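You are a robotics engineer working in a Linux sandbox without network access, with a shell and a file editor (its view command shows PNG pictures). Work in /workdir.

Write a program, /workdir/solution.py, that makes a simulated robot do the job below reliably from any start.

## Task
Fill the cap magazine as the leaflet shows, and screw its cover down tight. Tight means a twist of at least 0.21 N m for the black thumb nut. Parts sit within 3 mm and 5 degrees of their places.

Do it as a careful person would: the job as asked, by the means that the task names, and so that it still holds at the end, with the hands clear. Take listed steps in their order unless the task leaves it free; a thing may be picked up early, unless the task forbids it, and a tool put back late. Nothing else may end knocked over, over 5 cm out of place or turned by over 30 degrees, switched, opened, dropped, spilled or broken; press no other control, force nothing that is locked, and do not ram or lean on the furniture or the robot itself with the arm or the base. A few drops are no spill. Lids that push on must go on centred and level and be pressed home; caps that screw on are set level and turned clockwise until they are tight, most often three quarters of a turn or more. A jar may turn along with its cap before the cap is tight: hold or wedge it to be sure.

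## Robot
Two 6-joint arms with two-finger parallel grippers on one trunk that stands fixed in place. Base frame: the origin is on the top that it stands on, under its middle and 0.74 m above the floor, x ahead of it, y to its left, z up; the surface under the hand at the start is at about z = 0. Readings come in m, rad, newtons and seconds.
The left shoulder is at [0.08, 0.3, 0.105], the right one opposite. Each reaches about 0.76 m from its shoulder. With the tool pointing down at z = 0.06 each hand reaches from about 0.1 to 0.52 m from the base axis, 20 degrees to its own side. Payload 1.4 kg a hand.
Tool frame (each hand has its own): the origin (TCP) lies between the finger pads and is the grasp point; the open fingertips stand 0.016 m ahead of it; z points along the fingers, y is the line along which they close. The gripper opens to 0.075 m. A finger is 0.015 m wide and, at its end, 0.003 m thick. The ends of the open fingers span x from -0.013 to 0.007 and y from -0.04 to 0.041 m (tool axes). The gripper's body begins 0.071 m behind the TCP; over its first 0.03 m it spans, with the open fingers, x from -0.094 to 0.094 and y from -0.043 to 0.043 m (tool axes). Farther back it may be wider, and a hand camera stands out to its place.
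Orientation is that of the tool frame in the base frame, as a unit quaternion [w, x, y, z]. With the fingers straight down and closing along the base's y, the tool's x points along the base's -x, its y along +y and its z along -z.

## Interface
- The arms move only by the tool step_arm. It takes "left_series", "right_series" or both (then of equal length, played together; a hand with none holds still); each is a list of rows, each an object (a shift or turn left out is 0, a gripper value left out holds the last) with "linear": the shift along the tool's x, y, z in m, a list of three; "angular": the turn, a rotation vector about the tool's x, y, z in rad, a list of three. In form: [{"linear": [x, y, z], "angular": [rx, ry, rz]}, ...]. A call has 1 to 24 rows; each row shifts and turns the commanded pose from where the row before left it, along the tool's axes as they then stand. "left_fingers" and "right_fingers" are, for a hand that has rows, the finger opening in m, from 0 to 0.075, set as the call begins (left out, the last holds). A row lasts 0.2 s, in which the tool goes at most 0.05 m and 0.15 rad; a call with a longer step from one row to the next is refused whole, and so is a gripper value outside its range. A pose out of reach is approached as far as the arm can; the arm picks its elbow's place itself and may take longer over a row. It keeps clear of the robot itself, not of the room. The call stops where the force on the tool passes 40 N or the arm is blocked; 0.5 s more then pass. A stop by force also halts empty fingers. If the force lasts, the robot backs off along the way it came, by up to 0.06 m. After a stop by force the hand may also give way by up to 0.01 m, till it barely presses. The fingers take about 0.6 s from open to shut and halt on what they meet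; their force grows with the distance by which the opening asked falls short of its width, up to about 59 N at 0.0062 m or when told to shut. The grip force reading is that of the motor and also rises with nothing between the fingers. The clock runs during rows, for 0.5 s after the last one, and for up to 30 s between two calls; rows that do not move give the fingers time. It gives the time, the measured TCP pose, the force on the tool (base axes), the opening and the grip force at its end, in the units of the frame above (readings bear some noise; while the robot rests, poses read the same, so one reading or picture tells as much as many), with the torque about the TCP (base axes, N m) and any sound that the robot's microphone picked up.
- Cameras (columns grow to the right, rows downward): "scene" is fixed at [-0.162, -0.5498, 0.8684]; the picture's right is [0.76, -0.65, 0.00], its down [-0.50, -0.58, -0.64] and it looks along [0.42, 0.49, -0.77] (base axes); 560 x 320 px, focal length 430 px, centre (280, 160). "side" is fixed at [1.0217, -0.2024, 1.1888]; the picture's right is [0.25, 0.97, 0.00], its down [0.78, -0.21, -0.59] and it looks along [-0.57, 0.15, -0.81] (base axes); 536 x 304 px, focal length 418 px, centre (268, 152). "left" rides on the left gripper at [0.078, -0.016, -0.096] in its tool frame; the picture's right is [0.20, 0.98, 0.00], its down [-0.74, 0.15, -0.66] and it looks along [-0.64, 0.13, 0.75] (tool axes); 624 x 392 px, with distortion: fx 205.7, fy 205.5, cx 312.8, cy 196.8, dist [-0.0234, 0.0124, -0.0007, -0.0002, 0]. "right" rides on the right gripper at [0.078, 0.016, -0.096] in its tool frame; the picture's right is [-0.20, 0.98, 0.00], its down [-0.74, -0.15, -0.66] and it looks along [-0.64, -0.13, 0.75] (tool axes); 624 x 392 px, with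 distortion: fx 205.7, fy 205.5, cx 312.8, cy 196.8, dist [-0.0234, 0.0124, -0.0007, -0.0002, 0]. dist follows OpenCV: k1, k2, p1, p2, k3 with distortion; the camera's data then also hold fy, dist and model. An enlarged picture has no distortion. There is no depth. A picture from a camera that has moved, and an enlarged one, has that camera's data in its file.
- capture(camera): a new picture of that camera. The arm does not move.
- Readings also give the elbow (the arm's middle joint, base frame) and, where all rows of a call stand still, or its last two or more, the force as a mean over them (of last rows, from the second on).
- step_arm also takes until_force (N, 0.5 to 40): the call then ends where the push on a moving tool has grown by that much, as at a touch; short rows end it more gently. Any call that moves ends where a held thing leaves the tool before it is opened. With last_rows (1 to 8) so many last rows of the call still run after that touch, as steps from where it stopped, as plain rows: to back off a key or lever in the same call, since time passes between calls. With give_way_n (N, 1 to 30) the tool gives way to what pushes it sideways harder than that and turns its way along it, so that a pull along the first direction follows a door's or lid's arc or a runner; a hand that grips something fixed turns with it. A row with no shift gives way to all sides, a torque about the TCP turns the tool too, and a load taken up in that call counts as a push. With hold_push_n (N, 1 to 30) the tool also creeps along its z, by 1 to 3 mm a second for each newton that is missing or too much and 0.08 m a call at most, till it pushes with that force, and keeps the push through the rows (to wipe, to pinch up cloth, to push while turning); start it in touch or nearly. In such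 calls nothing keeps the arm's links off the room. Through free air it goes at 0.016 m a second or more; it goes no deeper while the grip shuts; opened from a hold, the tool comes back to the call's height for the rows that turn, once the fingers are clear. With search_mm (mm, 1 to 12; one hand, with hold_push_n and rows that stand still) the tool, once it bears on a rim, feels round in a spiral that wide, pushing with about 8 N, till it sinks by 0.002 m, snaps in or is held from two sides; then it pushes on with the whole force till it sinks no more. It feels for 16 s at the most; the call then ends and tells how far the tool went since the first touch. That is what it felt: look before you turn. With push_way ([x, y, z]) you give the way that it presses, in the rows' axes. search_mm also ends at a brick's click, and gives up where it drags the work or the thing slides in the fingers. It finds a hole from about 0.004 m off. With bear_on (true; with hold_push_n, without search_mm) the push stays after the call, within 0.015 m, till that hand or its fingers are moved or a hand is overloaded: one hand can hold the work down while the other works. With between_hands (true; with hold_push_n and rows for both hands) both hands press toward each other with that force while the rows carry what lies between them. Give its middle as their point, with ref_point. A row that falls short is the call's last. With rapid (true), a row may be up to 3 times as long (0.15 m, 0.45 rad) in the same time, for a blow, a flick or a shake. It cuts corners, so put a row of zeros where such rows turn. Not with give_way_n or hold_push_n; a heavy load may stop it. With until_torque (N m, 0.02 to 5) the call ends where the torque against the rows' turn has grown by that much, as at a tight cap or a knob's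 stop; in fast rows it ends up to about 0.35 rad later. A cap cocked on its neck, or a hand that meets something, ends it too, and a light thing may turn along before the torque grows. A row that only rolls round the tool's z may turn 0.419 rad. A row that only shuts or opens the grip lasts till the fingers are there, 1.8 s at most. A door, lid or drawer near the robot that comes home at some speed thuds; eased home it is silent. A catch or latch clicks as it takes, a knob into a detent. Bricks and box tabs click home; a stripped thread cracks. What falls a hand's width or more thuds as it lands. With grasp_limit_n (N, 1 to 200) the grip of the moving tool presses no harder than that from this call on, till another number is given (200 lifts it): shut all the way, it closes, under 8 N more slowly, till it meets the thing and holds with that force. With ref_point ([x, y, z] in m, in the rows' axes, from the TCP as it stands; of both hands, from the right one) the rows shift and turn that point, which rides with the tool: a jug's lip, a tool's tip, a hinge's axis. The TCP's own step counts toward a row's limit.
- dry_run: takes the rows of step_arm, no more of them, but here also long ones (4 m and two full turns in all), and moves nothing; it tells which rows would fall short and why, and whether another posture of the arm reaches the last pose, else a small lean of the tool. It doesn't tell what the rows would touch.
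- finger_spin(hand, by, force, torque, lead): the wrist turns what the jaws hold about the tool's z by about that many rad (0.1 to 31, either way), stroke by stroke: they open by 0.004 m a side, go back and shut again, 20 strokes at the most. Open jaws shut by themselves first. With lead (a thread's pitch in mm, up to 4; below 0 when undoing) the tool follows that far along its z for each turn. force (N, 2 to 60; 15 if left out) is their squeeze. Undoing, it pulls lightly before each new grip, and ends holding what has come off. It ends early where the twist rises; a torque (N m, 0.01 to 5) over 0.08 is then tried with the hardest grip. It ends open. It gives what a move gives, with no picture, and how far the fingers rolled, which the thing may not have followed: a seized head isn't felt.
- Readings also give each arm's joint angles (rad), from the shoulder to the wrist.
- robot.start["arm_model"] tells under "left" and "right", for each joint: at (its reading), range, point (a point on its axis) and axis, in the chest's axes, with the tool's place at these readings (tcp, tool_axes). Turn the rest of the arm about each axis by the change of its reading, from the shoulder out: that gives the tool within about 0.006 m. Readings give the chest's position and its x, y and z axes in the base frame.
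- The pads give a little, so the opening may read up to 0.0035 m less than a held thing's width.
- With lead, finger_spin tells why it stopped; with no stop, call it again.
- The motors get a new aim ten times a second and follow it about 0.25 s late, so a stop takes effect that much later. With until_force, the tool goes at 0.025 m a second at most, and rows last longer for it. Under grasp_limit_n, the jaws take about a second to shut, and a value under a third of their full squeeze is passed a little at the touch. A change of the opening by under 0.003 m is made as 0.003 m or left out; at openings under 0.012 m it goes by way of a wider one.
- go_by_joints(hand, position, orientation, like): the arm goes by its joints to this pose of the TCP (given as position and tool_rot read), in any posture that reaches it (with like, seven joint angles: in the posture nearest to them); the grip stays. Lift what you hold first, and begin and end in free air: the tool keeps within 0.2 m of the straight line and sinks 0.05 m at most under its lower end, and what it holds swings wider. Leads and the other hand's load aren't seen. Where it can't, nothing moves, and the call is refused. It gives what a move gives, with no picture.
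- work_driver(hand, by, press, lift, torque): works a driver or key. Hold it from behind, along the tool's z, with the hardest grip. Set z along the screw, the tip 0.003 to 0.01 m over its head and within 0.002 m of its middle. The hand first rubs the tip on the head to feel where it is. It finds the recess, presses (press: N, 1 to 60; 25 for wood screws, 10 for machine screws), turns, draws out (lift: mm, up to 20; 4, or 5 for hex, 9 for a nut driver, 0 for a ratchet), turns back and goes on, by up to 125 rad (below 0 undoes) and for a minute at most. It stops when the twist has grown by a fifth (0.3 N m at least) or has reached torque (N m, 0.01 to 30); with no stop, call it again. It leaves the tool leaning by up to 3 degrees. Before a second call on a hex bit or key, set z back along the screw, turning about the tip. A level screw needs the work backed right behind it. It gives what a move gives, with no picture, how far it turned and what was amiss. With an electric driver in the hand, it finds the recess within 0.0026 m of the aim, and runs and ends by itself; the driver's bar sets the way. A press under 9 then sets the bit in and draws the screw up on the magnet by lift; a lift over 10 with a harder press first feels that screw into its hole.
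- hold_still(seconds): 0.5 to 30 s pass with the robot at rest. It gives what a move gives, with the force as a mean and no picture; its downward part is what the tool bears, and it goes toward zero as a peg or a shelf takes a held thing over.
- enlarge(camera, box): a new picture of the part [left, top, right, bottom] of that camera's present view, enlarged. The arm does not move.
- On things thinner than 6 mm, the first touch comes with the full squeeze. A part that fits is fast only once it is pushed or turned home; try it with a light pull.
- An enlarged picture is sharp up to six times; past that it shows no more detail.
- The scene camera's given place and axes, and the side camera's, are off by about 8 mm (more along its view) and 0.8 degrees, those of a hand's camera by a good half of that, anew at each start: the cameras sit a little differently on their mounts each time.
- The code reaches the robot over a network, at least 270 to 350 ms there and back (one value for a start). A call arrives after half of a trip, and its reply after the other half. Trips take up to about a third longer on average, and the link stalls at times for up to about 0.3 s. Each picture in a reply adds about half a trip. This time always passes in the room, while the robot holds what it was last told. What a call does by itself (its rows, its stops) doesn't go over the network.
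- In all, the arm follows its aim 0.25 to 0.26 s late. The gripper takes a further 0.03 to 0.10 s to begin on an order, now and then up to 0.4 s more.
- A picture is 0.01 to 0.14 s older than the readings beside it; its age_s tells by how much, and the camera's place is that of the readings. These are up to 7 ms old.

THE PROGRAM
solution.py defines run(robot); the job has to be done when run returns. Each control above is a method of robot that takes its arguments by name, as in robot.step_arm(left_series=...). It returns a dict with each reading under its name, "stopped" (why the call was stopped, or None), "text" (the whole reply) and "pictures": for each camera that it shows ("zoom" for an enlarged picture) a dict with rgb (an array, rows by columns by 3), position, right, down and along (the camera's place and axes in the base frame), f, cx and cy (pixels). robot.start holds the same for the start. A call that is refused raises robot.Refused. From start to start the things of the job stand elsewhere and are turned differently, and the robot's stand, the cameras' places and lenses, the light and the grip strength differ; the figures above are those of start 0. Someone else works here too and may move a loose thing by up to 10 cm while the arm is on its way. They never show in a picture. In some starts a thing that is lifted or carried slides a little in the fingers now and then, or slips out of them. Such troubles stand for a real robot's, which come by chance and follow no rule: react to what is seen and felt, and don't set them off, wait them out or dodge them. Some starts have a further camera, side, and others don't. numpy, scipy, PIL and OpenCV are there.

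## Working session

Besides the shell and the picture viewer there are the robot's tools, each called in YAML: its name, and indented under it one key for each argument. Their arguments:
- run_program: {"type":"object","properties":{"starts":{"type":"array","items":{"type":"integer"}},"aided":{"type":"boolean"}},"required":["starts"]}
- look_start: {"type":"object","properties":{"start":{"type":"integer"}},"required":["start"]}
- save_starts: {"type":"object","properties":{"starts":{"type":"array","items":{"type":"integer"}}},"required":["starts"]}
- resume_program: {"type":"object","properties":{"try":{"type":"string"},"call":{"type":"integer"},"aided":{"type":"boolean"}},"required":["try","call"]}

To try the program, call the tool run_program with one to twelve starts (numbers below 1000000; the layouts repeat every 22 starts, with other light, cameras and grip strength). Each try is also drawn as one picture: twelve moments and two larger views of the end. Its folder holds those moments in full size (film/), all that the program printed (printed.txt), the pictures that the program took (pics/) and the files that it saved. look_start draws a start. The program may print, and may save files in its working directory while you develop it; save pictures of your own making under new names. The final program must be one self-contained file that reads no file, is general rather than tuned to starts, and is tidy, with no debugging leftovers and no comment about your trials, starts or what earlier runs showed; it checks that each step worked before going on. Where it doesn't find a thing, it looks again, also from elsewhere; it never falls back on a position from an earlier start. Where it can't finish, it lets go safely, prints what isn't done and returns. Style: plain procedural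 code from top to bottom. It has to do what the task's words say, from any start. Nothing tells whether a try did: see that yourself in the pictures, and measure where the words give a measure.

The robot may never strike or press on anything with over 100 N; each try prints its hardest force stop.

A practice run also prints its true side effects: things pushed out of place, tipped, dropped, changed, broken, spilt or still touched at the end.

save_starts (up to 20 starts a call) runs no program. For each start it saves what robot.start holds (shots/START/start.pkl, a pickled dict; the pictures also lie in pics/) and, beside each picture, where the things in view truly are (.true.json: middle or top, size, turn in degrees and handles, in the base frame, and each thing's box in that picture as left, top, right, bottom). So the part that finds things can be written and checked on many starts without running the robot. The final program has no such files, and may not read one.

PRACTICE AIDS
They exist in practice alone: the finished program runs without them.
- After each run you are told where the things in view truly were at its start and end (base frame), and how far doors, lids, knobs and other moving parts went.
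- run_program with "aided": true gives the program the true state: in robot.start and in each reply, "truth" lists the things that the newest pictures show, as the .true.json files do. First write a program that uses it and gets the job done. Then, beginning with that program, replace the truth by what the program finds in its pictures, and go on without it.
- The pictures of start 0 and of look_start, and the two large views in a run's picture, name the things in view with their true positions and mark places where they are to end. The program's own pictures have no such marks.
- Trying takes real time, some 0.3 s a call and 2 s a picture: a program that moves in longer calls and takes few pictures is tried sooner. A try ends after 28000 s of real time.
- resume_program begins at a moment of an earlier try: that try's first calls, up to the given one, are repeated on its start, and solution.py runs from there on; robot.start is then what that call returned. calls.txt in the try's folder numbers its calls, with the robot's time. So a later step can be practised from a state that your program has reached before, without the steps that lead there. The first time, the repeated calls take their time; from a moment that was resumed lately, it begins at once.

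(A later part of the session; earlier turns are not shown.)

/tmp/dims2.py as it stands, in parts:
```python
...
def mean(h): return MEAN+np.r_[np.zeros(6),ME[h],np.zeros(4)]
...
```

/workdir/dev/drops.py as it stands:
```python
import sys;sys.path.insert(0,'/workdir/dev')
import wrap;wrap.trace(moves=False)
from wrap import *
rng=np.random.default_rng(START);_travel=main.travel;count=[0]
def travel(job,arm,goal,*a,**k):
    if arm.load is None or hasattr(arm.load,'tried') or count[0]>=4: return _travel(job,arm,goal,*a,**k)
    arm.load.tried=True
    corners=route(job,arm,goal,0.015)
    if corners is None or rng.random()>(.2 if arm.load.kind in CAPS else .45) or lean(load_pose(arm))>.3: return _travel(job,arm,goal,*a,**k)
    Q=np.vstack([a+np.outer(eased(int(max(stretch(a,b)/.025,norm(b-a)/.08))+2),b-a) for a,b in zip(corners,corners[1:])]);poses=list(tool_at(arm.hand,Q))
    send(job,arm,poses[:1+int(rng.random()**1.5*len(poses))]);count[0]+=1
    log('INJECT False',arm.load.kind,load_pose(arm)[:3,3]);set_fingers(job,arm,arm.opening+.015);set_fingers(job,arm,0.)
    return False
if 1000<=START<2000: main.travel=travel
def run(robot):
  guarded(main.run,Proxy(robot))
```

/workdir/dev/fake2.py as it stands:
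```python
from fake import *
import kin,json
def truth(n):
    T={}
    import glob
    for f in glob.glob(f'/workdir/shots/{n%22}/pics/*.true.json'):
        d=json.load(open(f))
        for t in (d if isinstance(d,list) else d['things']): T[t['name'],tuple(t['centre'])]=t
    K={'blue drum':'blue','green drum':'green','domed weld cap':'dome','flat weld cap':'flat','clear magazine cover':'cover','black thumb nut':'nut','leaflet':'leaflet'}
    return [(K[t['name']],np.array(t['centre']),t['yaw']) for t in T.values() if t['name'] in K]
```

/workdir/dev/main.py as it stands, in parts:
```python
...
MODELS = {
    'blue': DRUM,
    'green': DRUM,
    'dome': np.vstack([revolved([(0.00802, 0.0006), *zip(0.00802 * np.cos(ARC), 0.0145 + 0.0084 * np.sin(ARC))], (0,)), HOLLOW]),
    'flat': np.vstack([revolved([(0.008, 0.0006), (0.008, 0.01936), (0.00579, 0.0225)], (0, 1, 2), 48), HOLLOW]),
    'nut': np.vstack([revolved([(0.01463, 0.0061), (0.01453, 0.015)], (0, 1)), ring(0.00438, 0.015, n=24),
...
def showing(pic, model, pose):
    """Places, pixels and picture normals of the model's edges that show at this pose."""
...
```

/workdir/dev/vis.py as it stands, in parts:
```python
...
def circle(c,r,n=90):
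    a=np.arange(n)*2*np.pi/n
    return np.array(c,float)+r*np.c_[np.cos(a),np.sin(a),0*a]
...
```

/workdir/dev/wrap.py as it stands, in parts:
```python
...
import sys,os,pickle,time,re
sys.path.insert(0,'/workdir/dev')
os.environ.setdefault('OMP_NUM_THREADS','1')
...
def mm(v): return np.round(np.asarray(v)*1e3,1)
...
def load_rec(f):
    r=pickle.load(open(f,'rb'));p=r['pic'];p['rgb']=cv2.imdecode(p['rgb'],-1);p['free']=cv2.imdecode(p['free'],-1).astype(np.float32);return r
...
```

View /tmp/a.png

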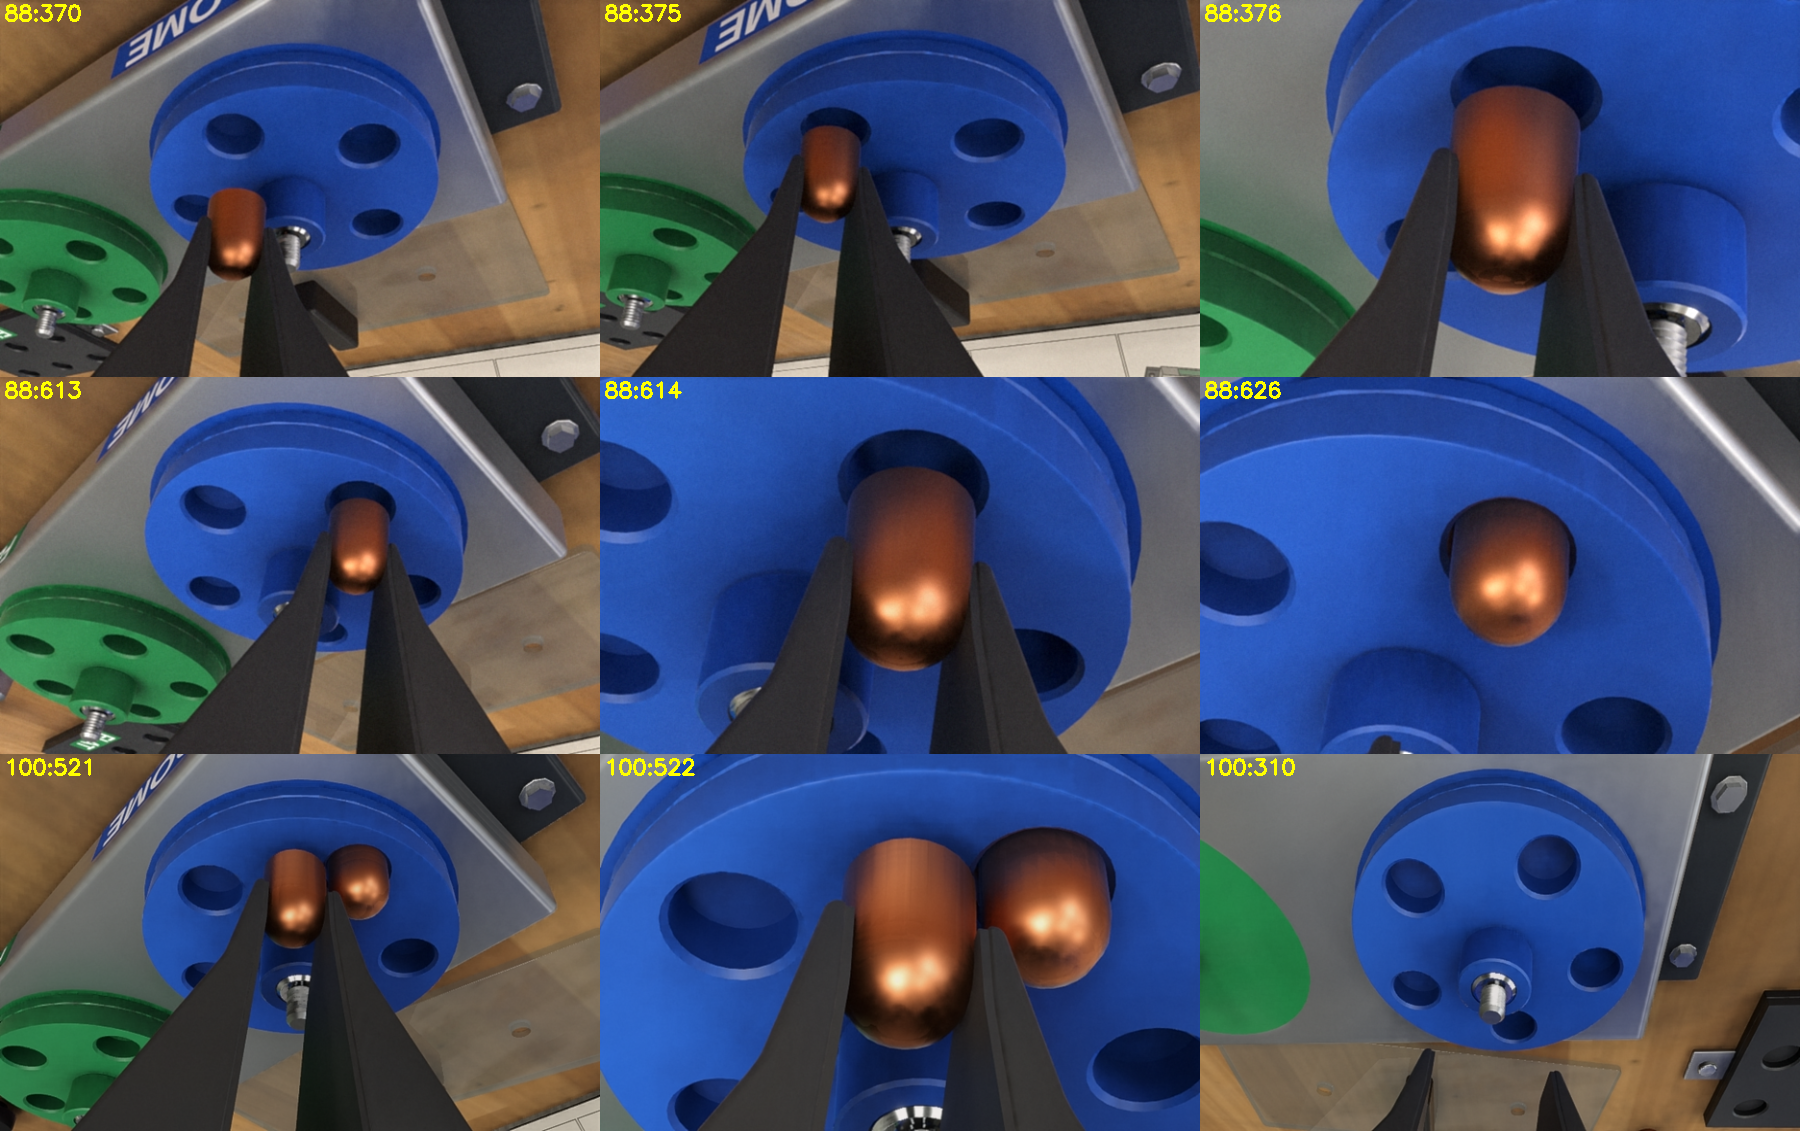

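```bash
cd /workdir && cp solution.py dev/final_034.py && cp dev/drops.py solution.py && cat dev/sum.sh
```

```text
# usage: sum.sh RUN "starts" [width] [lines]
for s in $2; do d=/workdir/runs/$1_start$s; [ -f $d/out.txt ] || continue; echo "== $s $(tail -1 $d/out.txt | cut -c1-40) | $(grep SURVEY $d/out.txt | sed 's/SURVEY.*|//;s/mag .*//') twist $(grep wind_up $d/out.txt | awk '{printf $4" "}')"; grep -E "SOUND|CRASH|Error|False|FAILED|press|RELAY|FIND|None|TRUE_UP|STOP|TIPPING|FELL|SET DOWN" $d/out.txt | grep -vE "torque grew|follow False|it sank|fallen .*None" | sed 's/np.float64//g;s/array//g;s/  */ /g'| cut -c1-${3:-130} | head -${4:-12}; done 2>&1 | head -90
```

run_program:
  starts: [88,100,110,122,111,112,113,144]
  aided: false

```text
start 88: the program ran to its end; ended at 1351 s after 1023 calls; force stops 0; side effects: none; picture: runs/035_start88/film.png
truly, at the start (base frame, m): blue drum middle [0.191, 0.221, 0.015], turned 70.0 degrees; domed weld cap middle [0.518, 0.323, 0.011], turned 180.0 degrees; domed weld cap middle [0.525, 0.225, 0.011], turned -154.0 degrees; domed weld cap middle [0.198, 0.128, 0.011], turned 166.0 degrees; domed weld cap middle [0.361, 0.38, 0.011], turned -142.0 degrees; domed weld cap middle [0.528, 0.076, 0.011], turned -11.0 degrees; green drum middle [0.135, -0.068, 0.015], turned -99.0 degrees; flat weld cap middle [0.286, -0.199, 0.011], turned 97.0 degrees; flat weld cap middle [0.377, -0.412, 0.011], turned -137.0 degrees; flat weld cap middle [0.524, -0.354, 0.011], turned 76.0 degrees; flat weld cap middle [0.168, -0.224, 0.011], turned -5.0 degrees; flat weld cap middle [0.149, -0.183, 0.011], turned -4.0 degrees; clear magazine cover middle [0.443, 0.005, 0.013], turned -89.0 degrees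; black thumb nut middle [0.237, -0.383, 0.008], turned 175.0 degrees; black thumb nut middle [0.291, -0.269, 0.008], turned 102.0 degrees; leaflet middle [0.654, -0.025, 0.133], turned -90.0 degrees
truly, at the end (base frame, m): blue drum middle [0.3, 0.062, 0.045], turned 54.0 degrees; domed weld cap middle [0.29, 0.094, 0.046], turned 137.0 degrees; domed weld cap middle [0.328, 0.042, 0.046], turned 176.0 degrees; domed weld cap middle [0.328, 0.082, 0.046], turned -166.0 degrees; domed weld cap middle [0.29, 0.029, 0.046], turned 152.0 degrees; domed weld cap middle [0.266, 0.061, 0.046], turned -27.0 degrees; green drum middle [0.3, -0.062, 0.045], turned -162.0 degrees; flat weld cap middle [0.328, -0.082, 0.046], turned 124.0 degrees; flat weld cap middle [0.328, -0.042, 0.046], turned -82.0 degrees; flat weld cap middle [0.289, -0.094, 0.046], turned 110.0 degrees; flat weld cap middle [0.266, -0.062, 0.046], turned 21.0 degrees; flat weld cap middle [0.29, -0.03, 0.046], turned 40.0 degrees; clear magazine cover middle [0.3, 0.0, 0.074], turned -90.0 degrees; black thumb nut middle [0.3, 0.062, 0.072], turned -75.0 degrees; black thumb nut middle [0.3, -0.062, 0.072], turned -149.0 degrees
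The magazine is filled and its cover is screwed down tight.

start 100: the program ran to its end; ended at 1311 s after 940 calls; force stops 0; side effects: none; picture: runs/035_start100/film.png
truly, at the start (base frame, m): blue drum middle [0.353, 0.371, 0.015], turned -70.0 degrees; domed weld cap middle [0.13, 0.278, 0.011], turned 141.0 degrees; domed weld cap middle [0.124, -0.054, 0.011], turned -5.0 degrees; domed weld cap middle [0.211, 0.179, 0.011], turned -170.0 degrees; domed weld cap middle [0.437, 0.098, 0.011], turned -155.0 degrees; green drum middle [0.01, -0.114, 0.015], turned 7.0 degrees; flat weld cap middle [0.177, -0.275, 0.011], turned 40.0 degrees; flat weld cap middle [0.263, -0.394, 0.011], turned -35.0 degrees; flat weld cap middle [0.438, -0.258, 0.011], turned 82.0 degrees; flat weld cap middle [0.484, -0.273, 0.011], turned 92.0 degrees; flat weld cap middle [0.207, -0.345, 0.011], turned -20.0 degrees; clear magazine cover middle [0.392, -0.05, 0.013], turned -100.0 degrees; black thumb nut middle [0.176, -0.415, 0.008], turned -167.0 degrees; black thumb nut middle [0.248, -0.264, 0.008], turned -95.0 degrees; leaflet middle [0.594, -0.003, 0.133], turned -86.0 degrees
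truly, at the end (base frame, m): blue drum middle [0.25, 0.012, 0.045], turned -162.0 degrees; domed weld cap middle [0.24, 0.044, 0.046], turned -154.0 degrees; domed weld cap middle [0.278, 0.031, 0.046], turned 71.0 degrees; domed weld cap middle [0.24, -0.02, 0.046], turned -14.0 degrees; domed weld cap middle [0.217, 0.012, 0.046], turned 138.0 degrees; domed weld cap middle [0.278, -0.009, 0.046], turned -174.0 degrees; green drum middle [0.25, -0.112, 0.045], turned 126.0 degrees; flat weld cap middle [0.239, -0.145, 0.046], turned 143.0 degrees; flat weld cap middle [0.277, -0.133, 0.046], turned 89.0 degrees; clear magazine cover middle [0.25, -0.049, 0.074], turned -90.0 degrees; black thumb nut middle [0.25, -0.112, 0.072], turned 22.0 degrees; black thumb nut middle [0.25, 0.012, 0.072], turned 23.0 degrees
The magazine is filled and its cover is screwed down tight.

start 110: the program ran to its end; ended at 1194 s after 893 calls; force stops 0; side effects: none; picture: runs/035_start110/film.png
truly, at the start (base frame, m): blue drum middle [0.191, 0.221, 0.015], turned 70.0 degrees; domed weld cap middle [0.518, 0.323, 0.011], turned 180.0 degrees; domed weld cap middle [0.525, 0.225, 0.011], turned -154.0 degrees; domed weld cap middle [0.198, 0.128, 0.011], turned 166.0 degrees; domed weld cap middle [0.361, 0.38, 0.011], turned -142.0 degrees; domed weld cap middle [0.528, 0.076, 0.011], turned -11.0 degrees; green drum middle [0.135, -0.068, 0.015], turned -99.0 degrees; flat weld cap middle [0.286, -0.199, 0.011], turned 97.0 degrees; flat weld cap middle [0.377, -0.412, 0.011], turned -137.0 degrees; flat weld cap middle [0.524, -0.354, 0.011], turned 76.0 degrees; flat weld cap middle [0.168, -0.224, 0.011], turned -5.0 degrees;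 flat weld cap middle [0.149, -0.183, 0.011], turned -4.0 degrees; clear magazine cover middle [0.443, 0.005, 0.013], turned -89.0 degrees; black thumb nut middle [0.237, -0.383, 0.008], turned 175.0 degrees; black thumb nut middle [0.291, -0.269, 0.008], turned 102.0 degrees; leaflet middle [0.654, -0.025, 0.133], turned -90.0 degrees
truly, at the end (base frame, m): blue drum middle [0.3, 0.062, 0.045], turned 54.0 degrees; domed weld cap middle [0.29, 0.094, 0.046], turned 139.0 degrees; domed weld cap middle [0.328, 0.042, 0.046], turned 176.0 degrees; domed weld cap middle [0.328, 0.083, 0.046], turned 162.0 degrees; domed weld cap middle [0.29, 0.03, 0.046], turned 147.0 degrees; domed weld cap middle [0.267, 0.062, 0.046], turned -34.0 degrees; green drum middle [0.3, -0.062, 0.045], turned -162.0 degrees; flat weld cap middle [0.328, -0.082, 0.046], turned 124.0 degrees; flat weld cap middle [0.29, -0.029, 0.046], turned -52.0 degrees; flat weld cap middle [0.29, -0.095, 0.046], turned 130.0 degrees; flat weld cap middle [0.267, -0.062, 0.046], turned 81.0 degrees; flat weld cap middle [0.328, -0.041, 0.046], turned 22.0 degrees; clear magazine cover middle [0.3, 0.0, 0.074], turned -90.0 degrees; black thumb nut middle [0.3, 0.062, 0.072], turned -16.0 degrees; black thumb nut middle [0.3, -0.062, 0.072], turned -151.0 degrees
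The magazine is filled and its cover is screwed down tight.

start 122: the program ran to its end; ended at 1463 s after 1060 calls; force stops 0; side effects: none; picture: runs/035_start122/film.png
truly, at the start (base frame, m): blue drum middle [0.353, 0.371, 0.015], turned -70.0 degrees; domed weld cap middle [0.136, -0.115, 0.011], turned 97.0 degrees; domed weld cap middle [0.124, -0.054, 0.011], turned -5.0 degrees; domed weld cap middle [0.211, 0.179, 0.011], turned -170.0 degrees; domed weld cap middle [0.437, 0.098, 0.011], turned -155.0 degrees; green drum middle [0.01, -0.114, 0.015], turned 7.0 degrees; flat weld cap middle [0.177, -0.275, 0.011], turned 40.0 degrees; flat weld cap middle [0.263, -0.394, 0.011], turned -35.0 degrees; flat weld cap middle [0.438, -0.258, 0.011], turned 82.0 degrees; flat weld cap middle [0.484, -0.273, 0.011], turned 92.0 degrees; flat weld cap middle [0.207, -0.345, 0.011], turned -20.0 degrees; clear magazine cover middle [0.392, -0.05, 0.013], turned -100.0 degrees; black thumb nut middle [0.176, -0.415, 0.008], turned -167.0 degrees; black thumb nut middle [0.248, -0.264, 0.008], turned -95.0 degrees; leaflet middle [0.594, -0.003, 0.133], turned -86.0 degrees
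truly, at the end (base frame, m): blue drum middle [0.25, 0.012, 0.045], turned -162.0 degrees; domed weld cap middle [0.239, 0.043, 0.046], turned -164.0 degrees; domed weld cap middle [0.24, -0.021, 0.046], turned 88.0 degrees; domed weld cap middle [0.277, 0.032, 0.046], turned 16.0 degrees; domed weld cap middle [0.215, 0.012, 0.046], turned 141.0 degrees; green drum middle [0.25, -0.112, 0.045], turned 126.0 degrees; flat weld cap middle [0.24, -0.144, 0.046], turned 140.0 degrees; flat weld cap middle [0.216, -0.113, 0.046], turned 4.0 degrees; flat weld cap middle [0.278, -0.132, 0.046], turned 91.0 degrees; flat weld cap middle [0.24, -0.079, 0.046], turned 158.0 degrees; flat weld cap middle [0.278, -0.092, 0.046], turned 77.0 degrees; clear magazine cover middle [0.25, -0.05, 0.074], turned -90.0 degrees; black thumb nut middle [0.25, -0.112, 0.072], turned 25.0 degrees; black thumb nut middle [0.25, 0.012, 0.072], turned 19.0 degrees
The magazine is filled and its cover is screwed down tight.

start 111: the program ran to its end; ended at 1216 s after 899 calls; force stops 0; side effects: none; picture: runs/035_start111/film.png
truly, at the start (base frame, m): blue drum middle [0.181, 0.193, 0.015], turned -162.0 degrees; domed weld cap middle [0.225, 0.299, 0.011], turned 21.0 degrees; domed weld cap middle [0.586, 0.302, 0.011], turned -163.0 degrees; domed weld cap middle [0.152, 0.088, 0.011], turned -30.0 degrees; domed weld cap middle [0.511, 0.207, 0.011], turned -179.0 degrees; domed weld cap middle [0.506, 0.338, 0.011], turned 121.0 degrees; green drum middle [0.218, -0.239, 0.015], turned -87.0 degrees; flat weld cap middle [0.297, -0.279, 0.011], turned 109.0 degrees; flat weld cap middle [0.149, -0.026, 0.011], turned -82.0 degrees; flat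 weld cap middle [0.382, -0.434, 0.011], turned -132.0 degrees; flat weld cap middle [0.447, -0.35, 0.011], turned 72.0 degrees; flat weld cap middle [0.1, 0.006, 0.011], turned -159.0 degrees; clear magazine cover middle [0.464, 0.017, 0.013], turned -82.0 degrees; black thumb nut middle [0.227, -0.371, 0.008], turned -93.0 degrees; black thumb nut middle [0.311, -0.374, 0.008], turned 63.0 degrees; leaflet middle [0.654, 0.0, 0.133], turned -92.0 degrees
truly, at the end (base frame, m): blue drum middle [0.3, 0.062, 0.045], turned 127.0 degrees; domed weld cap middle [0.291, 0.029, 0.046], turned -70.0 degrees; domed weld cap middle [0.266, 0.061, 0.046], turned 150.0 degrees; domed weld cap middle [0.328, 0.081, 0.046], turned -16.0 degrees; domed weld cap middle [0.29, 0.094, 0.046], turned 154.0 degrees; domed weld cap middle [0.327, 0.042, 0.046], turned 74.0 degrees; green drum middle [0.3, -0.062, 0.045], turned -18.0 degrees; flat weld cap middle [0.327, -0.082, 0.046], turned 105.0 degrees; flat weld cap middle [0.327, -0.043, 0.046], turned -104.0 degrees; flat weld cap middle [0.29, -0.029, 0.046], turned -44.0 degrees; flat weld cap middle [0.265, -0.062, 0.046], turned 98.0 degrees; flat weld cap middle [0.289, -0.095, 0.046], turned -160.0 degrees; clear magazine cover middle [0.3, 0.001, 0.074], turned -90.0 degrees; black thumb nut middle [0.3, -0.062, 0.072], turned 68.0 degrees; black thumb nut middle [0.3, 0.062, 0.072], turned -163.0 degrees
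The magazine is filled and its cover is screwed down tight.

start 112: the program ran to its end; ended at 1518 s after 1031 calls; force stops 0; side effects: none; picture: runs/035_start112/film.png
truly, at the start (base frame, m): blue drum middle [0.249, -0.007, 0.015], turned 0.0 degrees; domed weld cap middle [0.268, -0.101, 0.011], turned 118.0 degrees; domed weld cap middle [0.198, -0.151, 0.011], turned -78.0 degrees; domed weld cap middle [0.446, -0.167, 0.011], turned 108.0 degrees; domed weld cap middle [0.507, -0.025, 0.011], turned -12.0 degrees; domed weld cap middle [0.515, 0.07, 0.011], turned -75.0 degrees; green drum middle [0.287, -0.524, 0.015], turned -34.0 degrees; flat weld cap middle [0.162, -0.686, 0.011], turned 129.0 degrees; flat weld cap middle [0.131, -0.351, 0.011], turned 7.0 degrees; flat weld cap middle [0.093, -0.599, 0.011], turned 60.0 degrees; flat weld cap middle [0.156, -0.249, 0.011], turned 97.0 degrees; flat weld cap middle [0.494, -0.512, 0.011], turned -42.0 degrees; clear magazine cover middle [0.452, -0.312, 0.013], turned -90.0 degrees; black thumb nut middle [0.471, -0.678, 0.008], turned -100.0 degrees; black thumb nut middle [0.066, -0.472, 0.008], turned -134.0 degrees
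truly, at the end (base frame, m): blue drum middle [0.3, -0.238, 0.045], turned -18.0 degrees; domed weld cap middle [0.328, -0.257, 0.046], turned 83.0 degrees; domed weld cap middle [0.289, -0.27, 0.046], turned -129.0 degrees; domed weld cap middle [0.328, -0.218, 0.046], turned 101.0 degrees; domed weld cap middle [0.267, -0.238, 0.046], turned -32.0 degrees; domed weld cap middle [0.29, -0.205, 0.046], turned -113.0 degrees; green drum middle [0.3, -0.362, 0.045], turned -18.0 degrees; flat weld cap middle [0.328, -0.342, 0.046], turned -157.0 degrees; flat weld cap middle [0.29, -0.33, 0.046], turned -169.0 degrees; flat weld cap middle [0.266, -0.362, 0.046], turned 123.0 degrees; flat weld cap middle [0.289, -0.394, 0.046], turned 63.0 degrees; flat weld cap middle [0.327, -0.383, 0.046], turned -71.0 degrees; clear magazine cover middle [0.301, -0.299, 0.074], turned -90.0 degrees; black thumb nut middle [0.3, -0.238, 0.072], turned 73.0 degrees; black thumb nut middle [0.3, -0.362, 0.072], turned 32.0 degrees
The magazine is filled and its cover is screwed down tight.

start 113: the program ran to its end; ended at 1330 s after 918 calls; force stops 0; side effects: none; picture: runs/035_start113/film.png
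truly, at the start (base frame, m): blue drum middle [0.238, -0.026, 0.015], turned -143.0 degrees; domed weld cap middle [0.559, 0.03, 0.011], turned -52.0 degrees; domed weld cap middle [0.494, -0.028, 0.011], turned -66.0 degrees; domed weld cap middle [0.495, -0.145, 0.011], turned 8.0 degrees; domed weld cap middle [0.434, 0.076, 0.011], turned -165.0 degrees; domed weld cap middle [0.11, -0.149, 0.011], turned -157.0 degrees; green drum middle [0.13, -0.44, 0.015], turned 29.0 degrees; flat weld cap middle [0.095, -0.679, 0.011], turned 47.0 degrees; flat weld cap middle [0.326, -0.603, 0.011], turned 111.0 degrees; flat weld cap middle [0.144, -0.631, 0.011], turned -28.0 degrees; flat weld cap middle [0.429, -0.676, 0.011], turned -86.0 degrees; flat weld cap middle [0.257, -0.601, 0.011], turned -117.0 degrees; clear magazine cover middle [0.428, -0.321, 0.013], turned -91.0 degrees; black thumb nut middle [0.283, -0.487, 0.008], turned -14.0 degrees; black thumb nut middle [0.261, -0.725, 0.008], turned -27.0 degrees; leaflet middle [0.641, -0.249, 0.133], turned -96.0 degrees
truly, at the end (base frame, m): blue drum middle [0.3, -0.238, 0.045], turned -162.0 degrees; domed weld cap middle [0.29, -0.205, 0.046], turned -90.0 degrees; domed weld cap middle [0.267, -0.238, 0.046], turned -84.0 degrees; domed weld cap middle [0.328, -0.258, 0.046], turned -5.0 degrees; domed weld cap middle [0.328, -0.218, 0.046], turned 169.0 degrees; domed weld cap middle [0.29, -0.27, 0.046], turned 137.0 degrees; green drum middle [0.3, -0.362, 0.045], turned 126.0 degrees; flat weld cap middle [0.29, -0.394, 0.046], turned 74.0 degrees; flat weld cap middle [0.267, -0.363, 0.046], turned 144.0 degrees; flat weld cap middle [0.29, -0.33, 0.046], turned 89.0 degrees; flat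 weld cap middle [0.328, -0.383, 0.046], turned -60.0 degrees; flat weld cap middle [0.328, -0.342, 0.046], turned -59.0 degrees; clear magazine cover middle [0.301, -0.301, 0.074], turned -90.0 degrees; black thumb nut middle [0.3, -0.238, 0.072], turned 112.0 degrees; black thumb nut middle [0.3, -0.362, 0.072], turned 97.0 degrees
The magazine is filled and its cover is screwed down tight.

start 144: the program ran to its end; ended at 1253 s after 920 calls; force stops 0; side effects: none; picture: runs/035_start144/film.png
truly, at the start (base frame, m): blue drum middle [0.353, 0.371, 0.015], turned -70.0 degrees; domed weld cap middle [0.136, -0.115, 0.011], turned 97.0 degrees; domed weld cap middle [0.124, -0.054, 0.011], turned -5.0 degrees; domed weld cap middle [0.211, 0.179, 0.011], turned -170.0 degrees; domed weld cap middle [0.437, 0.098, 0.011], turned -155.0 degrees; green drum middle [0.01, -0.114, 0.015], turned 7.0 degrees; flat weld cap middle [0.177, -0.275, 0.011], turned 40.0 degrees; flat weld cap middle [0.263, -0.394, 0.011], turned -35.0 degrees; flat weld cap middle [0.438, -0.258, 0.011], turned 82.0 degrees; flat weld cap middle [0.484, -0.273, 0.011], turned 92.0 degrees; flat weld cap middle [0.207, -0.345, 0.011], turned -20.0 degrees; clear magazine cover middle [0.392, -0.05, 0.013], turned -100.0 degrees; black thumb nut middle [0.176, -0.415, 0.008], turned -167.0 degrees; black thumb nut middle [0.248, -0.264, 0.008], turned -95.0 degrees; leaflet middle [0.594, -0.003, 0.133], turned -86.0 degrees
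truly, at the end (base frame, m): blue drum middle [0.25, 0.012, 0.045], turned -161.0 degrees; domed weld cap middle [0.239, 0.043, 0.046], turned -168.0 degrees; domed weld cap middle [0.277, 0.033, 0.046], turned 82.0 degrees; domed weld cap middle [0.241, -0.021, 0.046], turned -11.0 degrees; domed weld cap middle [0.217, 0.011, 0.046], turned 142.0 degrees; domed weld cap middle [0.278, -0.008, 0.046], turned 179.0 degrees; green drum middle [0.25, -0.112, 0.045], turned 126.0 degrees; flat weld cap middle [0.24, -0.144, 0.046], turned 138.0 degrees; flat weld cap middle [0.217, -0.112, 0.046], turned 14.0 degrees; flat weld cap middle [0.278, -0.132, 0.046], turned 90.0 degrees; flat weld cap middle [0.279, -0.092, 0.046], turned 128.0 degrees; flat weld cap middle [0.24, -0.079, 0.046], turned 109.0 degrees; clear magazine cover middle [0.251, -0.05, 0.074], turned -90.0 degrees; black thumb nut middle [0.25, -0.112, 0.072], turned 24.0 degrees; black thumb nut middle [0.25, 0.012, 0.072], turned 23.0 degrees
truly, parts that move: gate bolt slides from 0 (shut) to 50 (open) mm: 0 at the start, 0 to 0 on the way, 0 at the end
The magazine is filled and its cover is screwed down tight.
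```

```bash
cd /workdir && bash dev/sum.sh 035 "88 100 110 122 111 112 113 144" 150 9; echo; grep -B1 "push_home False" runs/035_start88/out.txt | cut -c1-260 | head -24
```

```text
== 88 [1022 1345] CHECKPOINT 15 1022 | [256 211]  {}  twist 0.335 0.38 
[349 344] push_home False [ 2.1 -1.6 10.6 -6.1 -4.6 2.3] F [1.1, -2.1, 5.2]
[364 359] push_home False [ 0.6 -1.3 10.6 -12.7 -8.6 0.2] F [-0.1, 0.1, 11.6]
[409 408] push_home False [ 0.2 -0. 9.6 2.3 -5.4 4.6] F [2.6, -2.0, 7.5]
[421 420] push_home False [ 0.6 0.4 9.6 -6.1 -12.6 0.9] F [3.5, -2.7, 7.6]
[465 468] push_home False [ 0.2 0.2 11. -0.6 -0.2 2.4] F [2.2, -1.4, 7.8]
[480 484] push_home False [-0.9 0.6 10.8 1. -2.2 -5.4] F [2.8, 0.2, 8.4]
[627 655] pick flat False open 32.4 right 0.73 16 [ 0.16 -0.182]
[630 657] FIND AGAIN flat [ 0.158 -0.183 0.065] lacking False [([ 0.298, -0.196]), ([ 0.39 , -0.409]), ([ 0.101, -0.163])]
[655 695] push_home False [ 0.2 0.1 10.7 -9.8 -8.9 6. ] F [2.1, -1.8, 5.1]
== 100 [938 1301] CHECKPOINT 15 938 | [247 216]  {'cover': 1}  twist 0.305 0.385 0.26 0.28 0.27 
[250 230] pick blue False open 40.1 left 0.75 16 [0.351 0.37 ]
[253 233] FIND AGAIN blue [0.346 0.371 0.071] lacking False [([0.35, 0.37])]
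[319 315] RELAY dome [0.126 0.279] (([0.2 , 0.48]), (0.09703793309488369))
[320 334] travel FAILED left (([ 0.167, -0.364, 2.461, 1.301, -0.098, 0.332]), 0.032)
[320 334] pick dome False open 32.2 left 0.09 16 [0.126 0.279]
[320 334] FIND AGAIN dome [0.141 0.277 0.057] lacking False [([0.436, 0.095]), ([ 0.117, -0.054]), ([0.208, 0.18 ]), ([ 0.129, -0.116]), ([0.126, 0.27
[320 334] RELAY dome [0.126 0.279] (([0.2 , 0.48]), (0.08372350699236146))
== 110 [892 1189] CHECKPOINT 15 892 | [238 201]  {}  twist 0.43 0.34 
[534 561] push_home False [ 1.4 1.5 9.4 4.7 -0.4 -2. ] F [-0.5, -1.1, 2.6]
[774 943] RELAY nut [ 0.252 -0.382] (([ 0.2 , -0.12]), (0.9996452759750317))
[792 970] push_home False [ 0.7 0.7 6.3 5.6 -0.8 -3.9] F [0.1, 0.4, 7.4]
[796 975] SET DOWN [ 0.2 -0.12] 0 True
[796 975] FIND AGAIN nut [ 0.199 -0.116 0.061] lacking False [([ 0.201, -0.119])]
== 122 [1058 1453] CHECKPOINT 15 1058 | [377 365]  {}  twist 0.395 0.27 0.3 0.3 
[380 379] pick blue False open 40.1 left 0.75 16 [0.35 0.37]
[383 382] FIND AGAIN blue [0.346 0.369 0.073] lacking False [([0.433, 0.364])]
[456 475] RELAY dome [0.127 0.279] (([0.26, 0.24]), (0.09806810515415357))
== 111 [897 1207] CHECKPOINT 15 897 | [237 210]  {}  twist 0.395 0.34 
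[240 225] pick blue False open 40.0 left 0.71 16 [0.181 0.194]
[243 227] FIND AGAIN blue [0.176 0.194 0.072] lacking False [([0.225, 0.227])]
[305 307] push_home False [ -2. -1.1 30. 7.1 -10.2 1.5] F [2.0, 1.3, 8.2]
[424 451] push_home False [ 1.4 -1.2 9. -10.6 -11.3 0.5] F [1.8, -0.4, 6.1]
== 112 [1029 1510] CHECKPOINT 15 1029 | [237 220]  {'flat': 1}  twist 0.28 0.33 0.35 0.42 
[331 345] push_home False [ -0.5 -0.3 8.1 -15. -8.1 -4.9] F [1.1, -3.9, 4.6]
[522 595] STOP step_arm stopped in row 4 (right hand): the held thing left the tool; the commanded pose is now the measured one
[522 595] pick flat False open 0.0 right 0.67 0 [ 0.15 -0.253]
[522 595] FIND AGAIN flat [ 0.152 -0.252 0.062] lacking False [([0.771, 0.322]), ([ 0.487, -0.518]), ([ 0.085, -0.603]), ([ 0.154, -0.691])]
[607 702] RELAY flat [0.771 0.322] None
[701 861] FIND AGAIN flat [0.771 0.322 0. ] lacking False [([ 0.153, -0.266])]
[701 861] TIPPING flat [ 0.153 -0.266 0.008] [-0.003 -1. 0. ] ('right', 40, (-0.0), (0.13))
[704 880] settle FAILED [ 1.2 1. -10. 7.8 3.1 3.3]
[723 909] SET DOWN [ 0.259 -0.12 ] 11 True
== 113 [916 1320] CHECKPOINT 15 916 | [242 229]  {}  twist 0.325 0.305 0.315 0.345 
[333 358] push_home False [-0.3 0.3 6.9 -3.7 -3.1 -1.5] F [-2.2, 5.6, 0.0]
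[630 744] push_home False [ 1.5 -0. 9. 0.3 -5.3 8.5] F [2.1, -0.7, 7.3]
[652 770] pick cover False open 31.4 right 0.83 8 [ 0.409 -0.328]
[655 773] FIND AGAIN cover [ 0.403 -0.332 0.059] lacking False [([ 0.415, -0.292])]
== 144 [918 1244] CHECKPOINT 15 918 | [255 218]  {}  twist 0.34 0.27 0.33 0.31 
[319 308] RELAY dome [0.126 0.279] (([0.2 , 0.48]), (0.100155220718664))
[507 547] push_home False [ 0.6 1.2 9. 13. -12.3 -4.4] F [2.5, 2.5, 9.5]

[349 344]    steps [-0.1 -0.5 11. ] 2N [ 2.1 -1.6 10.6] 5N
[349 344] push_home False [ 2.1 -1.6 10.6 -6.1 -4.6  2.3] F [1.1, -2.1, 5.2]
--
[364 359]    steps [ 0.2 -0. 12.1] 2N [ 0.6 -1.1 11.1] 1N [ 0.6 -1.3 10.6] 12N
[364 359] push_home False [  0.6  -1.3  10.6 -12.7  -8.6   0.2] F [-0.1, 0.1, 11.6]
--
[409 408]    steps [ 0.6 0.2 12.2] 1N [-0.1 -0.3 10. ] 2N [ 0.2 -0. 9.6] 8N
[409 408] push_home False [ 0.2 -0.   9.6  2.3 -5.4  4.6] F [2.6, -2.0, 7.5]
--
[421 420]    steps [-0.1 -0.2 10.1] 1N [0.6 0.4 9.6] 8N
[421 420] push_home False [  0.6   0.4   9.6  -6.1 -12.6   0.9] F [3.5, -2.7, 7.6]
--
[465 468]    steps [-0.1 0.2 11.3] 1N [ 0.2 0.2 11. ] 8N
[465 468] push_home False [ 0.2  0.2 11.  -0.6 -0.2  2.4] F [2.2, -1.4, 7.8]
--
[480 484]    steps [-1. 0.6 10.9] 5N [-0.9 0.6 10.8] 8N
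[480 484] push_home False [-0.9  0.6 10.8  1.  -2.2 -5.4] F [2.8, 0.2, 8.4]
--
[655 695]    steps [ 0.2 0.1 11.1] 2N [ 0.2 0.1 10.7] 5N
[655 695] push_home False [ 0.2  0.1 10.7 -9.8 -8.9  6. ] F [2.1, -1.8, 5.1]
--
[665 705]    steps [-0.3 0.5 10.8] 1N [-0.3 0.6 10.6] 5N
[665 705] push_home False [-0.3  0.6 10.6 -3.9 -4.2 -0.9] F [2.1, -1.5, 4.9]
--
```

```bash
cd /workdir && sed -n '/CHECKPOINT 2 /,/CHECKPOINT 3 /p' runs/035_start88/out.txt | sed 's/  */ /g' | cut -c1-170 | head -48; for s in 88 100 110 122 111 112 113 144; do echo -n "$s final z: "; grep "push_home True" runs/035_start$s/out.txt | sed 's/.*True \[//' | awk '{printf "%s ", $3}'; echo; done
```

```text
[322 305] CHECKPOINT 2 322
[326 318] match dome share 1.00 d [-0.6 0.2 -1.2 7.8 24.8 -4.4]
[331 323] match dome share 0.97 d [ 0.3 0.7 -0.2 -0.7 -0.8 -1.4]
[338 332] load dome ok=True share 0.95 p [ 7.5 -0.1 23.9] up [-0.359 0.002 -0.934] open 13.7
[338 332] pick dome True open 13.7 left 0.64 23 [0.537 0.081]
[340 335] match blue share 0.88 d [-0.7 -1.8 0. -2.4 -0.2 -4.1]
[341 335] load dome ok=True share 0.95 p [ 7.3 -0.1 24.6] up [-0.372 0.016 -0.928] open 13.7
[343 338] match blue share 0.83 d [-0.5 -1. 0.2 0.4 -0.9 -1.6]
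[344 338] load dome ok=True share 0.86 p [ 7.7 -0.1 23.7] up [-0.371 0.004 -0.928] open 13.7
[347 342] line_up [-0.1 0.8 12.6 0.1 0.9 2.4]
[349 344] steps [-0.1 -0.5 11. ] 2N [ 2.1 -1.6 10.6] 5N
[349 344] push_home False [ 2.1 -1.6 10.6 -6.1 -4.6 2.3] F [1.1, -2.1, 5.2]
[352 347] match blue share 0.83 d [ 0.5 0. 0.1 -3. 0.9 3.6]
[353 347] load dome ok=True share 0.98 p [ 7.4 -0.1 24.4] up [-0.371 0.01 -0.929] open 13.7
[356 350] match blue share 0.85 d [ 0.1 -0. 0.1 -0.3 1.4 0.8]
[357 350] load dome ok=True share 0.92 p [ 7.8 -0.2 23.6] up [-0.368 0.008 -0.93 ] open 13.7
[361 355] line_up [ 0.4 -0.6 13.4 -2.1 0. -0.6]
[364 359] steps [ 0.2 -0. 12.1] 2N [ 0.6 -1.1 11.1] 1N [ 0.6 -1.3 10.6] 12N
[364 359] push_home False [ 0.6 -1.3 10.6 -12.7 -8.6 0.2] F [-0.1, 0.1, 11.6]
[367 361] match blue share 0.86 d [-0.1 -0.5 0.2 -1.7 0.4 -2.6]
[368 361] load dome ok=True share 0.98 p [ 7.3 -0. 24.4] up [-0.369 0.007 -0.929] open 13.7
[371 365] match blue share 0.81 d [-0.5 -0.7 0.1 0.3 1.5 -1.5]
[372 365] load dome ok=True share 0.89 p [ 7.7 -0.1 23.7] up [-0.364 -0.002 -0.932] open 13.7
[374 368] line_up [ 0.2 -0.5 12.2 -4.2 1.2 3.5]
[378 372] steps [ 0.2 -0.1 11.6] 1N [-0.5 0.5 10. ] 2N [-1.2 0.9 2.4] 2N [-1.2 0.8 2.1] 7N
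[378 372] push_home True [-1.2 0.8 2.1 1.1 5.2 4.4] F [-0.6, -0.5, 7.2]
[383 378] match blue share 0.81 d [ 0.2 0.3 -0. -2.5 0.8 4.2]
[384 378] match dome share 0.89 d [ 2.2 -1.6 -1.7 4.9 -2.8 3.1]
[384 378] SEATED dome True
[384 378] FIT dome True 3
[384 378] CHECKPOINT 3 384
88 final z: 0.3 -0.4 2.1 1.7 3.8 4.1 2.8 0.2 0.7 1.7 0.8 0.4 1.6 
100 final z: -1. -1.3 -0.9 -0. -0.3 1.6 1.3 0.1 0.2 0.3 0.2 -0.2 0.7 
110 final z: -0.6 -0.3 0.2 -0.2 -0. -0.6 -0.5 0.1 0.2 0. 0.1 0.1 -0. 
122 final z: -0.9 -0.9 -0.9 -0.8 -0.4 0.7 -0.6 0.1 0.2 0.3 0.6 0.1 0.8 
111 final z: -1. -0. -0. -0.7 1.3 -0.4 -1.4 0.3 0.1 0.1 0.5 0.7 0.8 
112 final z: -0.5 -0.3 0.8 1.6 2. 1.6 1. 0.6 0.3 0.8 0.5 -0.3 0.4 0.6 -0. 
113 final z: -0.4 -0.1 0.9 -0.1 0.9 0.2 1.3 0.2 -0.1 -0.2 0.8 -0.1 0.4 
144 final z: -0.8 -1.3 -0.8 -0.5 -0.3 0.2 0.6 -0.1 0.2 0.3 0.5 1. 1.2 
```

```bash
cd /workdir && cat > /tmp/y.py <<'EOF'
import sys;sys.path.insert(0,'/workdir/dev')
from wrap import *
T=[]
for s,n in [(88,338),(88,341),(88,344),(88,384),(110,None),(111,None)]:
    import glob
    if n is None:
        rs=[load_rec(f) for f in sorted(glob.glob(f'runs/035_start{s}/rec/003*.pkl'))];r=[r for r in rs if r['what']=='load' and r['kind']=='dome'][2]
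    else: r=load_rec(f'runs/035_start{s}/rec/{n:05d}.pkl')
    p=r['pic'];k=2
    im=cv2.resize(p['rgb'],None,fx=k,fy=k,interpolation=cv2.INTER_CUBIC)
    fr=cv2.resize(p['free'],None,fx=k,fy=k);im[fr<.5]=(im[fr<.5]*.8+(0,40,0)).astype(np.uint8)
    px=showing(p,MODELS['dome'],r['pose'])[1]
    for u,v in px: cv2.circle(im,(int(round((u+.5)*k-.5)),int(round((v+.5)*k-.5))),1,(0,255,255),-1)
    c=((px.mean(0)+.5)*k).astype(int);im=np.pad(im,((300,300),(300,300),(0,0)))[c[1]:c[1]+600,c[0]:c[0]+600].copy()
    cv2.putText(im,f"{s} {r['n']} {mm(r['pose'][:3,3])}",(4,20),0,.6,(255,255,0),2);T.append(im)
cv2.imwrite('/tmp/a.png',np.vstack([np.hstack(T[:3]),np.hstack(T[3:])])[...,::-1])
EOF
OMP_NUM_THREADS=1 timeout 200 python3 /tmp/y.py
```

```text
(no output)
```

View /tmp/a.png

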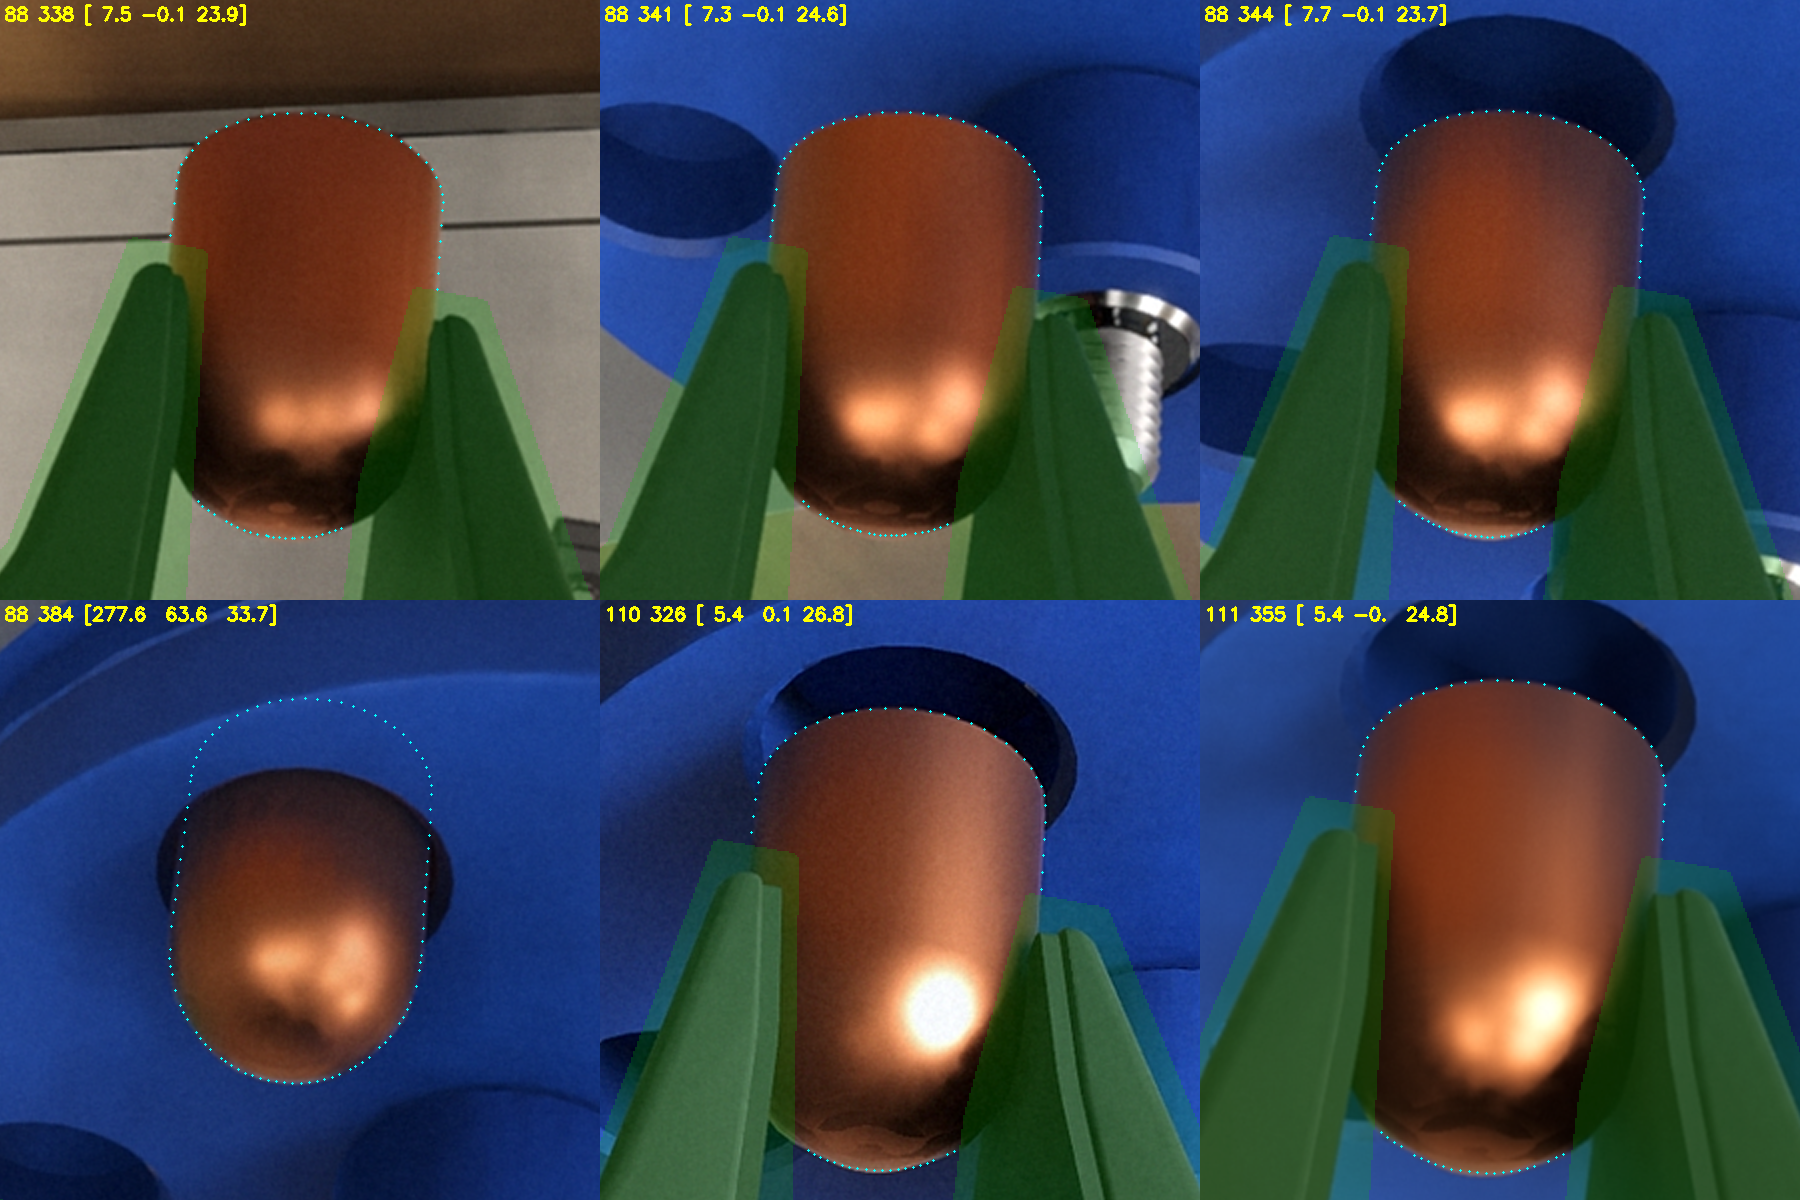

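```bash
cd /workdir && python3 - <<'EOF'
import glob,re,numpy as np
rows=[];fin=[]
for f in sorted(glob.glob('runs/03[1235]_start*/out.txt')):
    kind=None;st=[]
    for l in open(f):
        m=re.search(r'\] pick (\w+) True',l)
        if m: kind=m.group(1);st=[]
        m=re.search(r'push_home (\w+) \[([^\]]*)\] F \[([^\]]*)\]',l)
        if m and kind in('dome','flat'):
            v=[float(x) for x in m.group(2).split()];F=[float(x) for x in m.group(3).split(',')]
            if m.group(1)=='False': st.append((v[2],np.hypot(v[0],v[1]),F[2]))
            else: last=(v[2],list(st))
        if re.search(r'SEATED (dome|flat) True',l) and kind in('dome','flat'):
            fin.append(last[0])
            if last[1]: rows.append((f.split('/')[1],kind,last[0],last[1]))
            kind=None
print(len(fin),np.percentile(fin,[0,2,10,50,90,98,100]))
for r in sorted(rows,key=lambda r:r[2]): print(r[0],r[1],r[2],' '.join(f'{h-9:+.1f}/{d:.1f}' for h,d,F in r[3]))
EOF
```

```text
294 [-1.7   -1.2   -0.8    0.2    1.07   2.114  4.1  ]
033_start68 dome -0.2 -1.6/0.3 -1.5/0.9
033_start69 dome -0.1 -1.4/1.0
033_start82 dome -0.1 -1.5/0.4
035_start113 flat -0.1 +0.0/1.5
035_start144 flat -0.1 +0.0/1.3
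035_start110 flat 0.2 +0.4/2.1
035_start112 dome 0.8 -0.9/0.6
032_start1037 dome 0.9 -0.6/0.2
035_start113 dome 0.9 -2.1/0.4
032_start1030 dome 1.0 +0.8/2.2
033_start73 dome 1.1 +0.8/1.8
035_start111 dome 1.3 +0.0/1.8
035_start88 dome 1.7 +0.6/0.2 +0.6/0.7
035_start88 flat 1.7 +1.7/0.2 +1.6/0.7 +1.7/0.2 +1.5/0.5
035_start88 dome 2.1 +1.6/2.6 +1.6/1.4
033_start79 dome 2.5 +0.9/1.9
035_start88 dome 3.8 +2.0/0.3 +1.8/1.1
```

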